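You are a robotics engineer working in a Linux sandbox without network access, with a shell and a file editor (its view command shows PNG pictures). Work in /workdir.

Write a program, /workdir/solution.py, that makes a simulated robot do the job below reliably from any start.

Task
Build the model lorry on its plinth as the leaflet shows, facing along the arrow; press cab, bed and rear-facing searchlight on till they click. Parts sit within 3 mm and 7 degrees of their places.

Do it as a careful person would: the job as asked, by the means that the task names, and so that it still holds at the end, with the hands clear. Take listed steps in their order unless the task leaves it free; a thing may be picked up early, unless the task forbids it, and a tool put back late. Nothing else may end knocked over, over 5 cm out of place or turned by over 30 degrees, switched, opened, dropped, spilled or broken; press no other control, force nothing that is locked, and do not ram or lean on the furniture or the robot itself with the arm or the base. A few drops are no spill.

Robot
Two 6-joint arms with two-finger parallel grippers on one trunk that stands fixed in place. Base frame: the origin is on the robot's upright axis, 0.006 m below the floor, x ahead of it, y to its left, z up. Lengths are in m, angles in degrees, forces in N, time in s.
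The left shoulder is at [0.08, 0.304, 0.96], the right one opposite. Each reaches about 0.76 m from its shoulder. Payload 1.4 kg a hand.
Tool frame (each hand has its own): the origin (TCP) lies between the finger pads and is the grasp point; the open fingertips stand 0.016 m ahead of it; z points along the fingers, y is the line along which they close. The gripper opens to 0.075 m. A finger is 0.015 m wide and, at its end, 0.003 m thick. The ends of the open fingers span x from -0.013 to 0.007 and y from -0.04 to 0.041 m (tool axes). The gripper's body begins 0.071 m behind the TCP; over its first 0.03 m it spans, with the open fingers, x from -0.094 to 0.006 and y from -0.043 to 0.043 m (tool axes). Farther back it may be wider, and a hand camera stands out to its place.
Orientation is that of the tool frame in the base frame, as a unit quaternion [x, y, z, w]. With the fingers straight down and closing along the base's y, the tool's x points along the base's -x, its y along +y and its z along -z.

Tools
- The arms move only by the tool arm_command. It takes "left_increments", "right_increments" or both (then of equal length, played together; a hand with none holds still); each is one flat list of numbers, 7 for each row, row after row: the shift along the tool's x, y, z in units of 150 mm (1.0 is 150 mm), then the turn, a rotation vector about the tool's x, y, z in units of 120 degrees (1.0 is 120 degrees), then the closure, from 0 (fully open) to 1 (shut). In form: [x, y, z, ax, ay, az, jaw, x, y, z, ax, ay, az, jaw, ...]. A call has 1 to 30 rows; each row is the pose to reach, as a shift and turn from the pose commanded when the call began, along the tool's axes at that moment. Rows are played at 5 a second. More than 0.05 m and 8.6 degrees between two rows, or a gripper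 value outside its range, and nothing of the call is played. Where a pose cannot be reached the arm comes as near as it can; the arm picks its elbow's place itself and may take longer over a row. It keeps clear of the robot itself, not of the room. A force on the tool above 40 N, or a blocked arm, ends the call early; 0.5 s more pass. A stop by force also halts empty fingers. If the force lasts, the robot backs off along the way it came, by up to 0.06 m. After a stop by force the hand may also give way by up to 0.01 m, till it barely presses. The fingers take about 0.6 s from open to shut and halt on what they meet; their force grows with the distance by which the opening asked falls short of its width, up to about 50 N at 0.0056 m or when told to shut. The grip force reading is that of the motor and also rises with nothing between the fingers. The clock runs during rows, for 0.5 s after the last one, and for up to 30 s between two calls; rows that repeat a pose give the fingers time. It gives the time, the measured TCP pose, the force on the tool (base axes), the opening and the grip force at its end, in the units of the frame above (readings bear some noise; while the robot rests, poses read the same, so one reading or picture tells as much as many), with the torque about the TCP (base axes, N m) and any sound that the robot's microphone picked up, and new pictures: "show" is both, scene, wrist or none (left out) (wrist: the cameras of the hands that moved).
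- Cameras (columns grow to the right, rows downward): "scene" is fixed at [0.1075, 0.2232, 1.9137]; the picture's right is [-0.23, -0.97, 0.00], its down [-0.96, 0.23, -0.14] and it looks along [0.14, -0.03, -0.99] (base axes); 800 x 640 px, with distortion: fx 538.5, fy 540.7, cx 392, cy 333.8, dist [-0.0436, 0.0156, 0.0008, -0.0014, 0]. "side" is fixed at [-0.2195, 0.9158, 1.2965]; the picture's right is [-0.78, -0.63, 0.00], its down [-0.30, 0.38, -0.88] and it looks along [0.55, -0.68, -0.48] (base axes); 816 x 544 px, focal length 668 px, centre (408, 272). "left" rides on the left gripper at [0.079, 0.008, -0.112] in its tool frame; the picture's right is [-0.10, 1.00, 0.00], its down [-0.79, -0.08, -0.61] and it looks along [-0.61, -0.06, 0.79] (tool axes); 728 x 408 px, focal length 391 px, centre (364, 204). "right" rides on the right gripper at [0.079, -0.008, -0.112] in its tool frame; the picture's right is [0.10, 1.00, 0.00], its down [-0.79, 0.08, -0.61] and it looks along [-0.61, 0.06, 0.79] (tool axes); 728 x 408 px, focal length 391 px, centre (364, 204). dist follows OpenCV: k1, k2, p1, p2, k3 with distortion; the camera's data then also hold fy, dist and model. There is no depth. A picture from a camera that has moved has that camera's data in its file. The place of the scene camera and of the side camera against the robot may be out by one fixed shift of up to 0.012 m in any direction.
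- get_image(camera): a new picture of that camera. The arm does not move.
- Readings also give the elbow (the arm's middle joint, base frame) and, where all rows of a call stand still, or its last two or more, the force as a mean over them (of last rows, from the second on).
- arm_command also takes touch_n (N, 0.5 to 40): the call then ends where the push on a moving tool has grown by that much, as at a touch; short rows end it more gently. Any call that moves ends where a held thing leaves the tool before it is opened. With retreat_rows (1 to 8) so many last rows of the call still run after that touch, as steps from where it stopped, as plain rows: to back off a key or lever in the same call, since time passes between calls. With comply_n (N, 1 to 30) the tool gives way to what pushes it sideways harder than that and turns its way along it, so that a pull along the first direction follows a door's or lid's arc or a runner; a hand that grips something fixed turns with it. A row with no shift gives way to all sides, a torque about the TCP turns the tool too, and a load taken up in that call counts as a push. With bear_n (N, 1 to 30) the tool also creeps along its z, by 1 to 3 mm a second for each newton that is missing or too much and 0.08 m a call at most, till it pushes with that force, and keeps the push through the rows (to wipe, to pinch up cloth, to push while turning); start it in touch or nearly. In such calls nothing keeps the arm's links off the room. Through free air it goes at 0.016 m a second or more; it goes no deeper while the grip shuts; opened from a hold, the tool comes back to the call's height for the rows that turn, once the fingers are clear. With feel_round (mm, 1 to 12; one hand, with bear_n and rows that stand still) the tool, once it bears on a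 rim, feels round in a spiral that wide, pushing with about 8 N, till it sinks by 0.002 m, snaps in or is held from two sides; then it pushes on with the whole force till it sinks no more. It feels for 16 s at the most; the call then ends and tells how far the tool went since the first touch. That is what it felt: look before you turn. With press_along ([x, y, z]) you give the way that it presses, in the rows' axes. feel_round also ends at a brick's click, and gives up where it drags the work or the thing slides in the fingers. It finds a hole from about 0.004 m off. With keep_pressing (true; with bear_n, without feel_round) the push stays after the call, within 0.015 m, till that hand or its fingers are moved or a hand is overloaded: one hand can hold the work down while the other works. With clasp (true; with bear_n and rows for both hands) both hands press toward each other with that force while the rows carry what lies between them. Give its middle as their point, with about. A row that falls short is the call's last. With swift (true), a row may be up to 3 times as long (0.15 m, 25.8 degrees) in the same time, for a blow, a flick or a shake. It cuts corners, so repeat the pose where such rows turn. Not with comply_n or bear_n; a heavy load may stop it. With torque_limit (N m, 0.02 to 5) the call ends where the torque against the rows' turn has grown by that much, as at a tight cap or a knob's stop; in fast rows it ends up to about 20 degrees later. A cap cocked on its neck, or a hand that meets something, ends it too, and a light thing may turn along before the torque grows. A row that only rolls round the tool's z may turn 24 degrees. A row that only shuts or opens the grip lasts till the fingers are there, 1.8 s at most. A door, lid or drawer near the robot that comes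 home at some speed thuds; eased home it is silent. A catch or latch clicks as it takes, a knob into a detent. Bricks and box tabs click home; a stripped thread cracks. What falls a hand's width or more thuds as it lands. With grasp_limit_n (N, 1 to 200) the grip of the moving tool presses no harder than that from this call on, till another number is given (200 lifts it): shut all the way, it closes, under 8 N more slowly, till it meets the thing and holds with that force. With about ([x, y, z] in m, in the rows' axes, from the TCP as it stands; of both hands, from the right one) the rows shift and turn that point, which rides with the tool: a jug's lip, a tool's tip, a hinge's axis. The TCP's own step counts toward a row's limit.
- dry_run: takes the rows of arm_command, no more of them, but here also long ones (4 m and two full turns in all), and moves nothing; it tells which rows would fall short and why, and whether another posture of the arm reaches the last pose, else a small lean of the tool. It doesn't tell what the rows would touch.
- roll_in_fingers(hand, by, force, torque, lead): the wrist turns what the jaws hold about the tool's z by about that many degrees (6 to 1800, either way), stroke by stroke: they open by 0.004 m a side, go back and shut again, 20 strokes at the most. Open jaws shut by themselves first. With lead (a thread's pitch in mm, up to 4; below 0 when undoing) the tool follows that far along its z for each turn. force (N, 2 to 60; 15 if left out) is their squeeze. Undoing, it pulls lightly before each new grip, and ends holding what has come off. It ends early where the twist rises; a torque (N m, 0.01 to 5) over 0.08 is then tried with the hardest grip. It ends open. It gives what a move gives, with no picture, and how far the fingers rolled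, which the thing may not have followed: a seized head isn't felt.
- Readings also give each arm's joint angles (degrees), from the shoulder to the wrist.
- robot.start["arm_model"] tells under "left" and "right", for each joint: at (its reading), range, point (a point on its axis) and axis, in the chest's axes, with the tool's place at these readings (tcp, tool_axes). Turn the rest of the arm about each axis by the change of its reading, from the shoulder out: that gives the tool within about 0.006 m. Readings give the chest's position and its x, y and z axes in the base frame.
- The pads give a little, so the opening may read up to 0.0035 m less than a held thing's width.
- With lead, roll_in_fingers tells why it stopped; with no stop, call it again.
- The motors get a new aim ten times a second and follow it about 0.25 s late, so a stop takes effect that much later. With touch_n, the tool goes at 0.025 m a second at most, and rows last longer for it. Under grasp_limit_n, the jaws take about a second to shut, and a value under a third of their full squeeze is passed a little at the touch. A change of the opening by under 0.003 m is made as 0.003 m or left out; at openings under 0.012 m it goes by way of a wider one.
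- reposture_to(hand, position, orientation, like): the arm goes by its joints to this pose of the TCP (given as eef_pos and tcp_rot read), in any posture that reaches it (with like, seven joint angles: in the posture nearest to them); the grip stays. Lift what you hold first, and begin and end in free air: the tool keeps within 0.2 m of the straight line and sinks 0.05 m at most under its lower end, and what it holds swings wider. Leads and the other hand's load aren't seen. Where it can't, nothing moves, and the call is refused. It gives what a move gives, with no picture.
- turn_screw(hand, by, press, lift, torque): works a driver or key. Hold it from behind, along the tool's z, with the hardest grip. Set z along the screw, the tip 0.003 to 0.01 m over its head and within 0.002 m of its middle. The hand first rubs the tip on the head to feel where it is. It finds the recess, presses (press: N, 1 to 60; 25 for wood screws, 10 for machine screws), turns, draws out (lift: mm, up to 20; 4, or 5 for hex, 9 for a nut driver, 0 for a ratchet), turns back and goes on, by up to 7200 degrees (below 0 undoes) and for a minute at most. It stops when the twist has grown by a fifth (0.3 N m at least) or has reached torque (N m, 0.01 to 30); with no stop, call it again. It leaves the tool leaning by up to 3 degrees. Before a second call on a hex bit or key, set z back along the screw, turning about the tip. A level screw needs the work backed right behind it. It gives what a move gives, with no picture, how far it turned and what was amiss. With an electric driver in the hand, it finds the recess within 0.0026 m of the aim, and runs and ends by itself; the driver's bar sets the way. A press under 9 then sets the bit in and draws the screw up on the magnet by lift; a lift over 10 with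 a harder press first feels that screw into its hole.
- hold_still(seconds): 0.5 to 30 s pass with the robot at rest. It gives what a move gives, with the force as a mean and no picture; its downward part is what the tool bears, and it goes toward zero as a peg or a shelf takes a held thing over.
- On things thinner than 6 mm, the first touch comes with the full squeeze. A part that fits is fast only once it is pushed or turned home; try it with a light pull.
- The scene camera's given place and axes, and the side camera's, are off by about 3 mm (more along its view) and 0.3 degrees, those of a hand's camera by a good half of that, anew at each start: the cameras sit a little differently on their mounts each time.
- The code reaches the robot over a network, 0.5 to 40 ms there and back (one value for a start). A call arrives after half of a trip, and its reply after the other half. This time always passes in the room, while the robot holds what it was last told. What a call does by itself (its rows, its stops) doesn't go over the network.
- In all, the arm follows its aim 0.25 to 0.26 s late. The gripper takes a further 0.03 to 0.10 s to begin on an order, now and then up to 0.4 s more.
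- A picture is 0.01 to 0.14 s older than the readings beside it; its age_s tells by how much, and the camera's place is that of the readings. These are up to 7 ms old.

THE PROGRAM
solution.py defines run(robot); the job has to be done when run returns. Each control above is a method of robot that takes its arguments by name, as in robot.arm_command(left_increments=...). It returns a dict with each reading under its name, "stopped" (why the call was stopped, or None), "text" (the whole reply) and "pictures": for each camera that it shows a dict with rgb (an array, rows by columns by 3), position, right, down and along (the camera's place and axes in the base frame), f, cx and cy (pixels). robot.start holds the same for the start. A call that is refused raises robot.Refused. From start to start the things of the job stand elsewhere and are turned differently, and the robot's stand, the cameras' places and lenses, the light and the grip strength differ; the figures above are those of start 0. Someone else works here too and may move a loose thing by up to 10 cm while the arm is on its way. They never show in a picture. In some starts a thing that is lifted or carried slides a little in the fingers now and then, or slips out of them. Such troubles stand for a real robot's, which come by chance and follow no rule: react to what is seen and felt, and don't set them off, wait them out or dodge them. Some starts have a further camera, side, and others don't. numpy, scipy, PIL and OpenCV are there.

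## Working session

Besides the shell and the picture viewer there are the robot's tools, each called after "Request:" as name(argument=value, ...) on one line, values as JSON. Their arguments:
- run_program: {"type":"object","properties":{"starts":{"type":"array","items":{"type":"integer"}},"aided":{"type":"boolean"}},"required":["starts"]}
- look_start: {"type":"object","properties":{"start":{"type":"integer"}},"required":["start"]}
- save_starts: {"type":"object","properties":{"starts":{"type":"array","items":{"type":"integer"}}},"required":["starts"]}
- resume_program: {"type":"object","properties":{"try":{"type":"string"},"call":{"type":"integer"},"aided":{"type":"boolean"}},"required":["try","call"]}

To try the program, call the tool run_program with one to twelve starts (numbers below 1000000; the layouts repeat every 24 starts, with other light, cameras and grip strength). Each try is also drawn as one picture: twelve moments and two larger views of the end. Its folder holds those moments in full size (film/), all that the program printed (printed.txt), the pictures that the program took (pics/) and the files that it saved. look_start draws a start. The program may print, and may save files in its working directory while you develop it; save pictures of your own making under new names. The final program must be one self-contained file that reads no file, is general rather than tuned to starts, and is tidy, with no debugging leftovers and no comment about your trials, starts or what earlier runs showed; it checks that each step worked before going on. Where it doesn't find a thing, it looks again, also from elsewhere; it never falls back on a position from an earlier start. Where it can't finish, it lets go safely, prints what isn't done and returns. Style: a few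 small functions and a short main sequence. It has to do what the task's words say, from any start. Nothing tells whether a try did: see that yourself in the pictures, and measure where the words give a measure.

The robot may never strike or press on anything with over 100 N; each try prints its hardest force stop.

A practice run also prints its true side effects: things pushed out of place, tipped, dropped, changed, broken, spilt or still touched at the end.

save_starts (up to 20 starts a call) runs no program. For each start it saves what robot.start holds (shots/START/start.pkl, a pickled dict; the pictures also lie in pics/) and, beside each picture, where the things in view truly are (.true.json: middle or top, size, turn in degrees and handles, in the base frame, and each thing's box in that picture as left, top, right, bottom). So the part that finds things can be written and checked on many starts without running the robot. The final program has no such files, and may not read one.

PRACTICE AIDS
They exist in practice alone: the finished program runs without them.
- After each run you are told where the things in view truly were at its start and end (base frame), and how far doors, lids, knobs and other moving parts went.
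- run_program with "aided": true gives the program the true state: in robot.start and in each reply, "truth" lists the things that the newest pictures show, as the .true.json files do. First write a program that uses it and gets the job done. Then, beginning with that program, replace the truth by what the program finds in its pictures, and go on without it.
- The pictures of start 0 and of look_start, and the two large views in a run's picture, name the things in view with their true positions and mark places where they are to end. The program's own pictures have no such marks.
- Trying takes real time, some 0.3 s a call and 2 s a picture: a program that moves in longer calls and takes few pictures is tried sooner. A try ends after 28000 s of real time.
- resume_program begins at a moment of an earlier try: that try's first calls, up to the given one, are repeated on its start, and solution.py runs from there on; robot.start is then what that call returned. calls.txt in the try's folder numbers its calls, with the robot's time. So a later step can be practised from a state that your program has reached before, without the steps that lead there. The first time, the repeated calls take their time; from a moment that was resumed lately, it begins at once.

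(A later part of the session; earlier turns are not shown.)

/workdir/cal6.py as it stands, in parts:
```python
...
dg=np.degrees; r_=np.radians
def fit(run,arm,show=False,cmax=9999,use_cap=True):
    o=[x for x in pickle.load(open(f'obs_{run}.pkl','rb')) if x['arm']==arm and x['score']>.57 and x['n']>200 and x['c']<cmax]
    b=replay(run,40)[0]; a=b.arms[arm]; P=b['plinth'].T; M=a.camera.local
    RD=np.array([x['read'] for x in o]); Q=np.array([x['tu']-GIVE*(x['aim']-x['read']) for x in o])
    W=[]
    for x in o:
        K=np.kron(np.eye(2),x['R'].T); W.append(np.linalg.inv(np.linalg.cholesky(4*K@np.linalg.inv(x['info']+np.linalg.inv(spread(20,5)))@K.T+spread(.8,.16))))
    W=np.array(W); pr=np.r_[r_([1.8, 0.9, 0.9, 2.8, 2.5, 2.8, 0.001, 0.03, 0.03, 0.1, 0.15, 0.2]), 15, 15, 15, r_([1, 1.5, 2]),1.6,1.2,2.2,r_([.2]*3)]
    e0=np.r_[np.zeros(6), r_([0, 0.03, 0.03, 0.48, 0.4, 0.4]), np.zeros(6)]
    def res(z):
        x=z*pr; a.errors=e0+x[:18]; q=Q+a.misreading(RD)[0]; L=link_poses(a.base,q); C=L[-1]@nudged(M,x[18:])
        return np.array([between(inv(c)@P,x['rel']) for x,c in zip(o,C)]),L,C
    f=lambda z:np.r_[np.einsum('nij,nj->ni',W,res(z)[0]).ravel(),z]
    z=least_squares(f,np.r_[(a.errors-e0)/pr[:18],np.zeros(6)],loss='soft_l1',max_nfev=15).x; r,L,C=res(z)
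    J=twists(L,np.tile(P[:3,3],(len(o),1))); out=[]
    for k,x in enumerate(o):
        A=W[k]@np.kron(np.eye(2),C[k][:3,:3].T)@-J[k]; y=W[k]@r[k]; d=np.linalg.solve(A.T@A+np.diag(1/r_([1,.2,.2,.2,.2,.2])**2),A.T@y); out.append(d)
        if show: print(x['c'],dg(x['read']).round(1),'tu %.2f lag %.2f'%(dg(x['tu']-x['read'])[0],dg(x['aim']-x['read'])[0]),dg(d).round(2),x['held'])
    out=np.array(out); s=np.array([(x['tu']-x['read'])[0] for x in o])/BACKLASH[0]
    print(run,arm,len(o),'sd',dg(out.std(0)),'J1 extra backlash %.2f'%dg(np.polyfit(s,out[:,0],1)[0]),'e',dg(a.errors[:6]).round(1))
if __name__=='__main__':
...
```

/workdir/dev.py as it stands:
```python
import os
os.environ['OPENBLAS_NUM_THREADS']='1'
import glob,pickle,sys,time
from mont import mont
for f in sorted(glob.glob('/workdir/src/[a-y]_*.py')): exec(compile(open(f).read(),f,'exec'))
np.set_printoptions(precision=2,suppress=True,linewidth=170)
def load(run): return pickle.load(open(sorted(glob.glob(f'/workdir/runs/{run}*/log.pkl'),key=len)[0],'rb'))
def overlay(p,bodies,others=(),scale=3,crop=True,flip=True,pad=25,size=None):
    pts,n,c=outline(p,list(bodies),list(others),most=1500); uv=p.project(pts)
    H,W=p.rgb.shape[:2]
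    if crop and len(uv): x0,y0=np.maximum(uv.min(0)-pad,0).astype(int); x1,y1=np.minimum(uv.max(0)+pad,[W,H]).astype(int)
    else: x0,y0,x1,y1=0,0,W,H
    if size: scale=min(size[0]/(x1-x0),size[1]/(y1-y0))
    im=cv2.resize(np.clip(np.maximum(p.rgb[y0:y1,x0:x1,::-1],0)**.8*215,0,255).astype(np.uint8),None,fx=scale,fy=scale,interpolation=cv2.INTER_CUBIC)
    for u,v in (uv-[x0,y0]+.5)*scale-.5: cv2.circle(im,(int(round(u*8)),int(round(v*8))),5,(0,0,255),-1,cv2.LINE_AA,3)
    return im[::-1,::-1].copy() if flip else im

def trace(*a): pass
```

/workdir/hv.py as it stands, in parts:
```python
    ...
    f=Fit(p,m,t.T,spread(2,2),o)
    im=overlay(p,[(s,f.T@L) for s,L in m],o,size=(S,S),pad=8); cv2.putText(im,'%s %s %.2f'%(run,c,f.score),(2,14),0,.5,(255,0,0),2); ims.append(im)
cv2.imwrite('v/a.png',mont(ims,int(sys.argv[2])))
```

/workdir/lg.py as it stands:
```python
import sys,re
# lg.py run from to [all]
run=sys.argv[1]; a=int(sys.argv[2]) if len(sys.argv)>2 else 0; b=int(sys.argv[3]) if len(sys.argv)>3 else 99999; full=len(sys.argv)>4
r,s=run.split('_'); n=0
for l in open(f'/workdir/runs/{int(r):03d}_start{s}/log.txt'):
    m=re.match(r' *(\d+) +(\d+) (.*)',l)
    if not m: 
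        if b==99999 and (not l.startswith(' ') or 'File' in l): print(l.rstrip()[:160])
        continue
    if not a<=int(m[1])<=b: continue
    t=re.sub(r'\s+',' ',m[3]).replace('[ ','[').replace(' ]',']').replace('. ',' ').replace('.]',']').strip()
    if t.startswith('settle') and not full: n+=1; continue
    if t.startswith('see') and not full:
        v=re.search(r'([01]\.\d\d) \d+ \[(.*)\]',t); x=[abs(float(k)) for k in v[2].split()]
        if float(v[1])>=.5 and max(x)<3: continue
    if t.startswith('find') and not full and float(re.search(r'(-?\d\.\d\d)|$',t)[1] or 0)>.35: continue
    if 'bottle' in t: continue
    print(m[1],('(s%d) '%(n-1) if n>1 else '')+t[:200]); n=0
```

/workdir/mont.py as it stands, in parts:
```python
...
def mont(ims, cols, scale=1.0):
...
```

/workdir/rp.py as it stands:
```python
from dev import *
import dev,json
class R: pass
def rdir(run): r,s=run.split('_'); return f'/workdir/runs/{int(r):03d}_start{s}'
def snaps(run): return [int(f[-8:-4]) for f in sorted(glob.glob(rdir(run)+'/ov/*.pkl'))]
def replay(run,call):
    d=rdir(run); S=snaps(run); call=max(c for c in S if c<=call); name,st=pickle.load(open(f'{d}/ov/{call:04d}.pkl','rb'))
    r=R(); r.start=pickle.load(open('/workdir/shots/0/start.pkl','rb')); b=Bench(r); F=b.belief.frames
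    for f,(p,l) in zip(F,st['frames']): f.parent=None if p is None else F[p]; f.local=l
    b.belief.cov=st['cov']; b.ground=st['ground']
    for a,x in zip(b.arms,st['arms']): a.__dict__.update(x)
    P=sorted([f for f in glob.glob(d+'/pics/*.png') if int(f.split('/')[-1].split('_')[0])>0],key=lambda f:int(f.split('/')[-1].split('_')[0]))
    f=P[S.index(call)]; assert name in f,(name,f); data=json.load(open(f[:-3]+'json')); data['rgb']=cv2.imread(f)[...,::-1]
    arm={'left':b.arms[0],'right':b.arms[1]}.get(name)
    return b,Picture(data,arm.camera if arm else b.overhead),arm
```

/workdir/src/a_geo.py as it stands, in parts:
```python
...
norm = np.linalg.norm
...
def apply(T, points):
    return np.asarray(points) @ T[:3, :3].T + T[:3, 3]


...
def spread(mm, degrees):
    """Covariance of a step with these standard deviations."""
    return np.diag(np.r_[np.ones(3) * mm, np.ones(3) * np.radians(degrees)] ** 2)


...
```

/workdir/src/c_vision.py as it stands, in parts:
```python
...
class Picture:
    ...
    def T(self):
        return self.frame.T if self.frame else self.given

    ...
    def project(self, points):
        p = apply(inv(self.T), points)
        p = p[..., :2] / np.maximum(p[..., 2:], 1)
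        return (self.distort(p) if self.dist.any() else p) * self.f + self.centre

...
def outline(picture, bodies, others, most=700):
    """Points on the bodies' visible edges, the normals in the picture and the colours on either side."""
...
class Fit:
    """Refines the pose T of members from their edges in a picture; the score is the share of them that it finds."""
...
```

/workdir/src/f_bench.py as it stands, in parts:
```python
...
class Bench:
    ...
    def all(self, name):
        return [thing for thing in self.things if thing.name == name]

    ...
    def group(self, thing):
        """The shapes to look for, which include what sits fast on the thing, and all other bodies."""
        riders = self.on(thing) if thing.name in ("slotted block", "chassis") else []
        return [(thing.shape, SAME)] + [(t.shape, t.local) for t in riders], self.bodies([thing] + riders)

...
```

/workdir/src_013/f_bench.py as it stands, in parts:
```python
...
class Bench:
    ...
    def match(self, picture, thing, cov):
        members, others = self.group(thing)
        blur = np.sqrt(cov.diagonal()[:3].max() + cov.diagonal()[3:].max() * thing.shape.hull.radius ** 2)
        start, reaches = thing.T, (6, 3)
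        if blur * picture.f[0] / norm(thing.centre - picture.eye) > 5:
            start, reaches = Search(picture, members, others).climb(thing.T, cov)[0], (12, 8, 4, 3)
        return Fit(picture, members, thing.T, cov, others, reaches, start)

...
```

```bash
cd /workdir && sed -i 's/^    print(run,arm,len(o)/    return o,out,a\n    print(run,arm,len(o)/' cal6.py && cat > cal7.py <<'E'
from cal6 import *
D=[]
for s in (0,1,2,5,8,9,14,19):
    for arm in (0,1):
        o,out,a=fit(f'14_{s}',arm,cmax=480); d=[]
        for k in range(1,len(o)):
            x,y=o[k-1],o[k]
            if norm(x['read']-y['read'])<.08 and y['c']-x['c']<20:
                first=k<2 or norm(o[k-2]['read']-x['read'])>.15
                d.append([first,*dg([(y['tu']-y['read']-x['tu']+x['read'])[0],(out[k]-out[k-1])[0],(y['read']-x['read'])[0]])])
        d=np.array(d); D+=list(d); m=(d[:,0]==0)
        print(s,arm,m.sum(),'slope %.2f'%(d[m,1]@d[m,2]/(d[m,1]@d[m,1]+1e-3)),'n %.2f'%(d[m,1]@d[m,1]))
D=np.array(D)
for f in (0,1):
    d=D[(D[:,0]==f)&(np.abs(D[:,1])>.03)]; print(f,len(d),d[:,1]@d[:,2]/(d[:,1]@d[:,1]))
    d=d[np.argsort(np.abs(d[:,1]))]; print(' '.join('%.2f:%.2f'%(abs(x[1]),x[2]*np.sign(x[1])) for x in d))
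E
python3 cal7.py
```

```text
0 0 19 slope -0.18 n 0.15
0 1 21 slope 0.08 n 0.00
1 0 19 slope -0.10 n 0.28
1 1 15 slope 0.00 n 0.00
2 0 18 slope -0.25 n 0.04
2 1 16 slope 0.00 n 0.00
5 0 30 slope -0.24 n 0.09
5 1 17 slope 0.00 n 0.00
8 0 20 slope -0.12 n 0.17
8 1 22 slope 1.15 n 0.00
9 0 11 slope -0.20 n 0.03
9 1 24 slope -0.17 n 0.00
14 0 24 slope -0.09 n 0.14
14 1 13 slope 0.00 n 0.00
19 0 31 slope -0.33 n 0.02
19 1 15 slope -0.53 n 0.05
0 77 -0.1666774815928917
0.03:0.02 0.03:0.01 0.03:-0.01 0.03:-0.00 0.03:0.11 0.03:-0.02 0.03:0.00 0.03:-0.02 0.04:-0.00 0.04:0.08 0.04:0.01 0.04:-0.03 0.04:0.01 0.04:-0.12 0.04:0.00 0.04:0.00 0.05:-0.06 0.05:0.00 0.05:0.02 0.05:-0.01 0.05:0.01 0.05:-0.01 0.05:-0.00 0.05:-0.01 0.05:-0.02 0.05:0.00 0.06:0.02 0.06:0.09 0.06:-0.01 0.06:-0.01 0.06:-0.01 0.07:0.00 0.07:-0.01 0.07:-0.01 0.07:0.09 0.07:-0.00 0.07:0.01 0.07:-0.11 0.07:-0.07 0.08:0.00 0.08:-0.02 0.08:0.00 0.09:-0.02 0.09:-0.01 0.09:-0.08 0.09:0.02 0.09:0.03 0.10:0.02 0.10:-0.05 0.10:-0.00 0.10:0.02 0.11:-0.04 0.11:-0.24 0.11:-0.00 0.11:0.01 0.11:0.01 0.13:-0.01 0.13:0.01 0.13:-0.02 0.14:-0.06 0.14:0.04 0.14:-0.03 0.15:-0.11 0.15:-0.01 0.15:-0.03 0.15:-0.03 0.16:-0.05 0.16:-0.06 0.19:0.03 0.19:-0.18 0.19:-0.02 0.21:-0.01 0.21:-0.06 0.22:-0.02 0.25:0.05 0.26:-0.06 0.29:-0.04
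1 28 -0.9250515105895564
0.03:-0.00 0.03:0.02 0.05:-0.01 0.05:0.14 0.05:-0.02 0.06:0.02 0.06:-0.01 0.06:-0.29 0.07:-0.00 0.07:0.01 0.08:0.03 0.08:-0.03 0.08:-0.01 0.09:0.02 0.09:-0.05 0.11:0.02 0.14:0.01 0.17:-0.21 0.25:-0.34 0.29:-0.34 0.32:-0.36 0.32:-0.34 0.32:0.05 0.32:-0.23 0.32:-0.46 0.32:-0.43 0.32:-0.47 0.32:-0.19
```

```bash
cd /workdir && grep -h "see . searchlight" runs/014_start{5,8,19}/log.txt | awk '$1<1000{printf "%s%s:%s/%s ",$1,$4,$6,$7}'; echo; python3 lg.py 14_5 733 813 all | grep -v settle | cut -c1-110
```

```text
739r:0.70/595 742r:0.63/655 744r:0.72/637 746r:0.67/890 751r:0.57/892 756r:0.62/924 757l:0.76/296 759r:0.59/923 760l:0.74/301 763r:0.58/927 764l:0.72/273 769r:0.56/925 770l:0.67/245 772r:0.57/928 773l:0.71/241 783r:0.56/929 784l:0.75/265 788r:0.57/926 789l:0.76/279 791r:0.58/929 792l:0.72/271 797r:0.54/926 798l:0.65/258 809r:0.66/719 810l:0.69/206 768r:0.76/447 771r:0.67/650 773r:0.71/649 778r:0.55/714 784r:0.55/759 788r:0.41/907 789l:0.49/447 791r:0.43/575 792l:0.50/445 797r:0.37/564 798l:0.49/436 801r:0.41/175 802l:0.51/425 804r:0.47/629 805l:0.55/451 812r:0.35/567 813l:0.53/435 816r:0.36/143 817l:0.52/430 819r:0.45/616 820l:0.49/400 825r:0.48/602 826l:0.49/448 831r:0.45/583 832l:0.47/430 838r:0.45/580 839l:0.47/430 846r:0.50/391 847l:0.51/426 849r:0.45/655 850l:0.51/451 854r:0.46/524 855l:0.55/348 859r:0.49/585 860l:0.52/436 865r:0.48/621 866l:0.52/432 871r:0.30/130 872l:0.47/408 879r:0.59/559 880l:0.55/452 722r:0.72/583 725r:0.67/803 728r:0.74/813 732r:0.53/886 736r:0.49/880 741r:0.61/903 742l:0.72/264 744r:0.59/905 745l:0.69/261 749r:0.60/903 750l:0.72/254 752r:0.60/905 753l:0.73/251 756r:0.55/903 757l:0.67/254 759r:0.59/905 760l:0.66/248 763r:0.60/907 764l:0.70/244 766r:0.60/907 767l:0.74/247 770r:0.56/902 771l:0.69/248 773r:0.59/907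 774l:0.69/252 777r:0.59/905 778l:0.76/249 783r:0.59/908 784l:0.69/242 786r:0.59/913 787l:0.67/251 792r:0.57/910 793l:0.67/257 806r:0.58/912 807l:0.66/249 833r:0.58/909 834l:0.64/262 859r:0.55/916 860l:0.72/252 862r:0.58/912 863l:0.73/265 867r:0.60/911 868l:0.77/247 871r:0.55/918 872l:0.67/239 874r:0.56/915 875l:0.67/264 880r:0.56/917 881l:0.75/259 884r:0.55/915 885l:0.67/252 887r:0.59/919 888l:0.72/257 891r:0.59/922 892l:0.73/254 896r:0.59/923 897l:0.71/252 902r:0.57/923 903l:0.62/232 908r:0.46/898 910r:0.55/895 912r:0.53/896 914r:0.67/895 932r:0.63/647 935r:0.54/631 937r:0.55/648 940r:0.67/863 947r:0.43/878 951r:0.54/907 952l:0.64/265 954r:0.53/906 955l:0.57/266 981r:0.54/907 982l:0.60/248 
739 find r searchlight 0.32 0.19 0.11 [565.9 -240.1 749.7] [-1 -0 0.1]
739 see r searchlight 0.70 595 [1.1 -0.3 -2.4 0.3 1.9 -1.1]
739 PLAN searchlight 8.3 [('r', 42, 40)]
742 see r searchlight 0.63 655 [1.1 1 -4 -0.1 -0.4 0.3]
744 doubted
744 see r searchlight 0.72 637 [1.9 4.3 -1.8 -0.7 -1 0.5]
746 see r searchlight 0.67 890 [-0.5 -2 -0 0.8 -0.1 0.1]
749 gripped 41.1 42 [-0.8 -0.2 -0.3 0.2 -1.1 0.2]
751 see r searchlight 0.57 892 [-0.2 -0.2 0.3 0.1 -0.1 0.2]
756 see r searchlight 0.62 924 [0 -0.2 0.4 -0 -0 0]
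756 see r bed 0.47 198 [-0 -0.5 -0.4 -0 0 -0]
757 see l bed 0.53 242 [0.2 -0.1 -0.5 -0.1 -0 -0]
757 see l searchlight 0.76 296 [0.4 0.2 -0.5 0 -0 0.1]
759 see r searchlight 0.59 923 [-0 -0.2 0.3 -0.1 0 0]
759 see r bed 0.49 219 [0.5 -0.6 -0.3 -0 -0 -0]
760 see l bed 0.57 207 [0.1 -0.2 -0.1 -0.1 -0.1 0]
760 see l searchlight 0.74 301 [-0 0.5 -0.4 0.1 0.1 0]
763 see r searchlight 0.58 927 [-0 -0.1 0.2 -0.1 -0 -0]
763 see r bed 0.51 217 [0.2 -0 -0.2 -0 0 -0]
764 see l bed 0.57 192 [0.1 -0.2 -0 -0.1 -0.1 0]
764 see l searchlight 0.72 273 [-0.1 0.4 -0 0.1 0 0]
764 hover [0 -0.8 11.5 0.2 -0.4 -0.1]
765 sunk [-0.2 0.5 6.1 0.9 -0.3 -0.1]
766 shaken [2 1.7 5.2 1.4 -1.3 0.1]
767 bore [-0 0.3 4.3 -0.3 -0.6 -0.1]
768 bore [-0.1 0.4 2.5 0.6 -0.5 -0.1]
769 see r searchlight 0.56 925 [-0 -0.1 0.2 -0.2 0 0]
769 see r bed 0.46 231 [-0.4 0.6 -0.5 -0.1 0 0.1]
770 see l bed 0.44 190 [0.1 -0.1 -0 -0 -0 0]
770 see l searchlight 0.67 245 [-0.1 -0 1.3 0.2 0 0]
770 LOWERED searchlight 0 [-0.9 -0.1 3.8 0.7 -0.5 -0.1]
772 see r searchlight 0.57 928 [-0 -0.1 0.2 -0.1 0 -0]
772 see r bed 0.46 236 [-0.3 -2.4 -0.3 0.1 -0 -0.1]
773 see l bed 0.48 200 [-0.6 -1 0.4 0.2 0 0.1]
773 see l searchlight 0.71 241 [-0.3 0.4 -1 -0 -0 0]
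783 see r searchlight 0.56 929 [-0 -0.1 0.2 -0.1 0 -0]
783 see r bed 0.49 238 [1.3 2 0.3 -0.1 0 -0]
784 see l bed 0.46 198 [0.7 0.5 -0.3 -0.1 -0.1 -0]
784 see l searchlight 0.75 265 [0.4 0.5 -0.3 0.1 0.1 0]
788 see r searchlight 0.57 926 [-0 -0.2 0.2 -0.1 -0 -0]
788 see r bed 0.53 226 [0 0.6 -0.1 -0 -0 0.1]
789 doubted
789 see l bed 0.53 199 [0.7 -2.4 -0.9 -0.4 -0.7 -0.1]
789 see l searchlight 0.76 279 [-0 3.2 1.1 0.5 0.4 0.2]
791 see r searchlight 0.58 929 [-0 -0.2 0.2 -0.1 0 -0]
791 see r bed 0.54 214 [0 0.3 -0.1 -0 0 -0]
792 see l bed 0.55 200 [0 -0.4 0 0 -0.1 -0]
792 see l searchlight 0.72 271 [-0.1 0.6 0.2 0.2 0 0]
792 hover [-0.1 -2.3 12.8 -0.5 0.2 0]
793 sunk [-0.5 -0.1 7.7 0.3 0.3 0]
794 shaken [0.6 0.8 5.4 0.5 -0.1 0.4]
795 bore [0.9 0.3 2.3 0.2 -0.3 -0.1]
796 bore [0.5 0.3 2.3 -0.3 -0.4 0.3]
797 see r searchlight 0.54 926 [-0 -0.1 0.2 -0.1 -0 -0]
797 see r bed 0.43 235 [-0 0.9 -0.2 -0 -0 0.1]
798 doubted
798 see l bed 0.59 170 [1.2 -2.7 -0.5 -0.4 -1 -0.3]
798 see l searchlight 0.65 258 [-0 2.6 2.6 0.4 0.1 0.1]
798 LOWERED searchlight 1 [-0.6 -0.1 2.8 -0.2 -0.4 0.2]
799 pressed 6.58 [0.1 -0.2 -0.1 -0.1 -0 -0] [-1.4, -0.1, 6.2]
800 pressed 9.15 [0.2 -0 0.1 -0 -0.1 0] [1.4, -0.7, 8.8]
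801 pressed 11.73 [0.2 0.1 -0.1 0 -0 0] [-0.8, -1.0, 12.0]
802 !! heard: snap
802 pressed 14.31 [-0.1 -0.9 -3.9 -0.5 -0.2 -0.1] [1.9, 1.1, 11.8]
809 see r bed 0.58 485 [0.6 -0.2 -0.4 0.1 -0 -0]
809 see r searchlight 0.66 719 [-0.1 0.2 0.6 -0.3 -0.2 0.3]
810 see l bed 0.57 193 [-0.1 -0.1 -0.1 -0 -0.1 -0.1]
810 see l searchlight 0.69 206 [-0.4 0.5 -1.3 0.4 0.8 -0.4]
810 PLACED searchlight [[True, True], [True, True]] [-0.9 0.3 -0.5 0.1 0.2 -0]
813 END cpu 81
```

```bash
cd /workdir && cat > zv.py <<'E'
from rp import *
# zv.py name cols size run:calls[n]  zoom on a thing with its believed (refitted) outline; n = none
ims=[]; name=sys.argv[1]; S=int(sys.argv[3])
for a in sys.argv[4:]:
  run,cs=a.split(':')
  for c in cs.split(','):
    b,p,a=replay(run,int(c.rstrip('n'))); t=min(b.all(name),key=lambda t:norm(t.centre-p.eye-150*p.T[:3,2])); m,o=b.group(t)
    f=Fit(p,m,t.T,spread(1.5,1.5),o); B=[(s,f.T@L) for s,L in m]
    uv=p.project(apply(f.T,t.shape.hull.points)); H,W=p.rgb.shape[:2]
    x0,y0=np.maximum(uv.min(0)-8,0).astype(int); x1,y1=np.minimum(uv.max(0)+8,[W,H]).astype(int); s=min(S/(x1-x0),S/(y1-y0))
    im=cv2.resize(np.clip(np.maximum(p.rgb[y0:y1,x0:x1,::-1],0)**.7*225,0,255).astype(np.uint8),None,fx=s,fy=s,interpolation=cv2.INTER_CUBIC)
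    if not c.endswith('n'):
        for u,v in (p.project(outline(p,B,o,most=1500)[0])-[x0,y0]+.5)*s-.5: cv2.circle(im,(int(round(u*8)),int(round(v*8))),5,(0,0,255),-1,cv2.LINE_AA,3)
    if p.T[2,1]>0 or (p.T[2,2]<-.9): im=im[::-1,::-1].copy()
    cv2.putText(im,'%s %s %.2f'%(run,c,f.score),(2,14),0,.5,(255,0,0),2); ims.append(im)
cv2.imwrite('v/a.png',mont(ims,int(sys.argv[2])))
E
python3 zv.py searchlight 4 440 14_5:739,756,757,809 14_8:771,789,879,880
```

```text
(no output)
```

View /workdir/v/a.png

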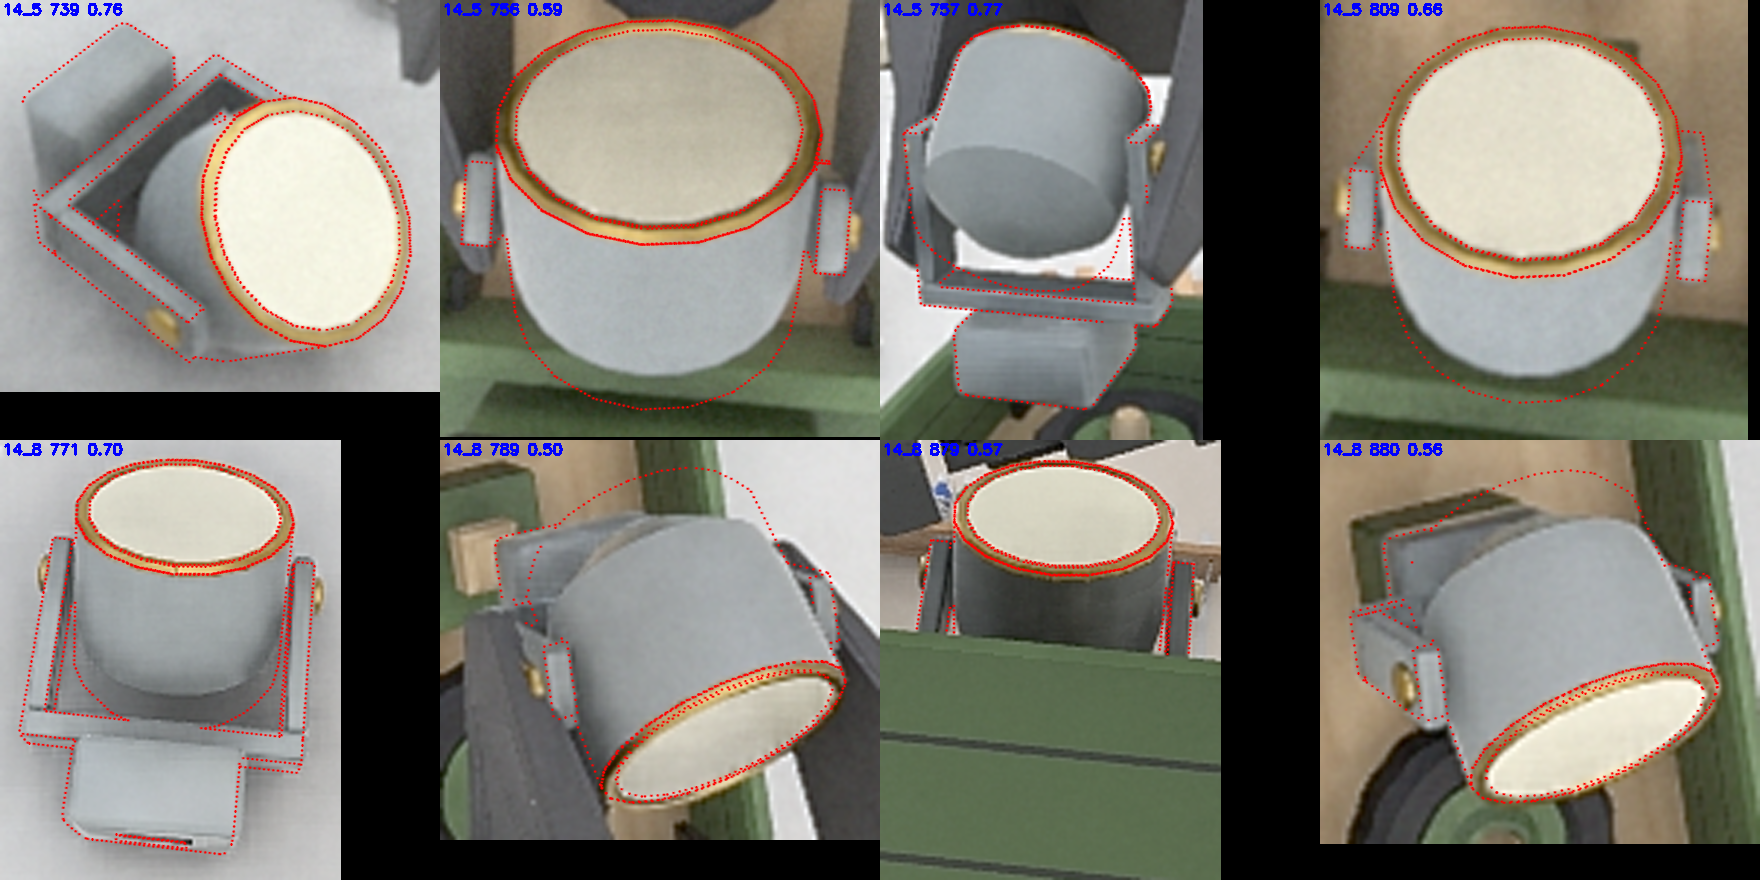

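```bash
cd /workdir && cat > views.py <<'E'
import re,glob,sys
def views(name,runs,minn=250,mins=.4):
    o=[]
    for run in runs:
      for f in sorted(glob.glob(f'/workdir/runs/{run:03d}_start*/log.txt')):
        s=f.split('start')[1].split('/')[0]; last={}
        for l in open(f):
            m=re.match(r' *(\d+) +\d+ +see ([lr]) %s ([\d.]+) (\d+)'%name,l)
            if m and int(m[1])<900 and int(m[4])>=minn and float(m[3])>=mins:
                c,n=int(m[1]),int(m[4]); p=last.get(m[2])
                if p is None or c-p[0]>45 or abs(n-p[1])>.2*n: o.append((f'{run}_{s}',c,m[2],float(m[3]),n)); last[m[2]]=(c,n)
    return o
if __name__=='__main__': print(' '.join('%s:%d%s/%.2f/%d'%v for v in views(sys.argv[1],[int(sys.argv[2])],int(sys.argv[3]))))
E
python3 views.py bed 14 640
```

```text
14_0:392l/0.78/782 14_0:410r/0.58/839 14_0:439l/0.70/814 14_0:466l/0.83/651 14_0:556r/0.76/653 14_0:618l/0.88/677 14_0:735r/0.67/695 14_1:490r/0.79/988 14_1:503r/0.71/804 14_1:509l/0.60/657 14_1:556r/0.78/670 14_1:557l/0.69/692 14_1:616r/0.67/802 14_1:644l/0.71/699 14_1:692l/0.72/675 14_1:748l/0.68/649 14_1:816l/0.68/654 14_1:869l/0.68/644 14_14:463l/0.66/859 14_14:481r/0.60/832 14_14:534l/0.80/669 14_14:535r/0.59/663 14_14:597r/0.76/953 14_14:643r/0.78/932 14_14:691r/0.77/927 14_19:435r/0.69/960 14_19:447r/0.71/764 14_19:453l/0.67/653 14_19:525r/0.72/690 14_19:692r/0.64/729 14_2:435r/0.68/941 14_2:438r/0.78/777 14_2:454l/0.63/663 14_2:485r/0.74/750 14_2:550l/0.68/862 14_2:613r/0.68/696 14_2:669r/0.72/725 14_2:727r/0.74/716 14_2:773r/0.78/693 14_2:828r/0.79/695 14_2:881r/0.65/685 14_5:423r/0.63/1000 14_5:507r/0.73/668 14_5:513l/0.75/641 14_5:706r/0.67/704 14_8:464r/0.72/880 14_8:468r/0.80/717 14_8:482l/0.65/772 14_8:539l/0.67/809 14_8:541r/0.85/676 14_8:591l/0.74/806 14_8:722r/0.72/649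 14_9:561r/0.63/957 14_9:576r/0.70/766 14_9:618l/0.55/813
```

```bash
cd /workdir && python3 zv.py bed 3 620 14_1:490 14_14:597 14_2:550 14_8:539 14_5:423 14_9:618
```

```text
(no output)
```

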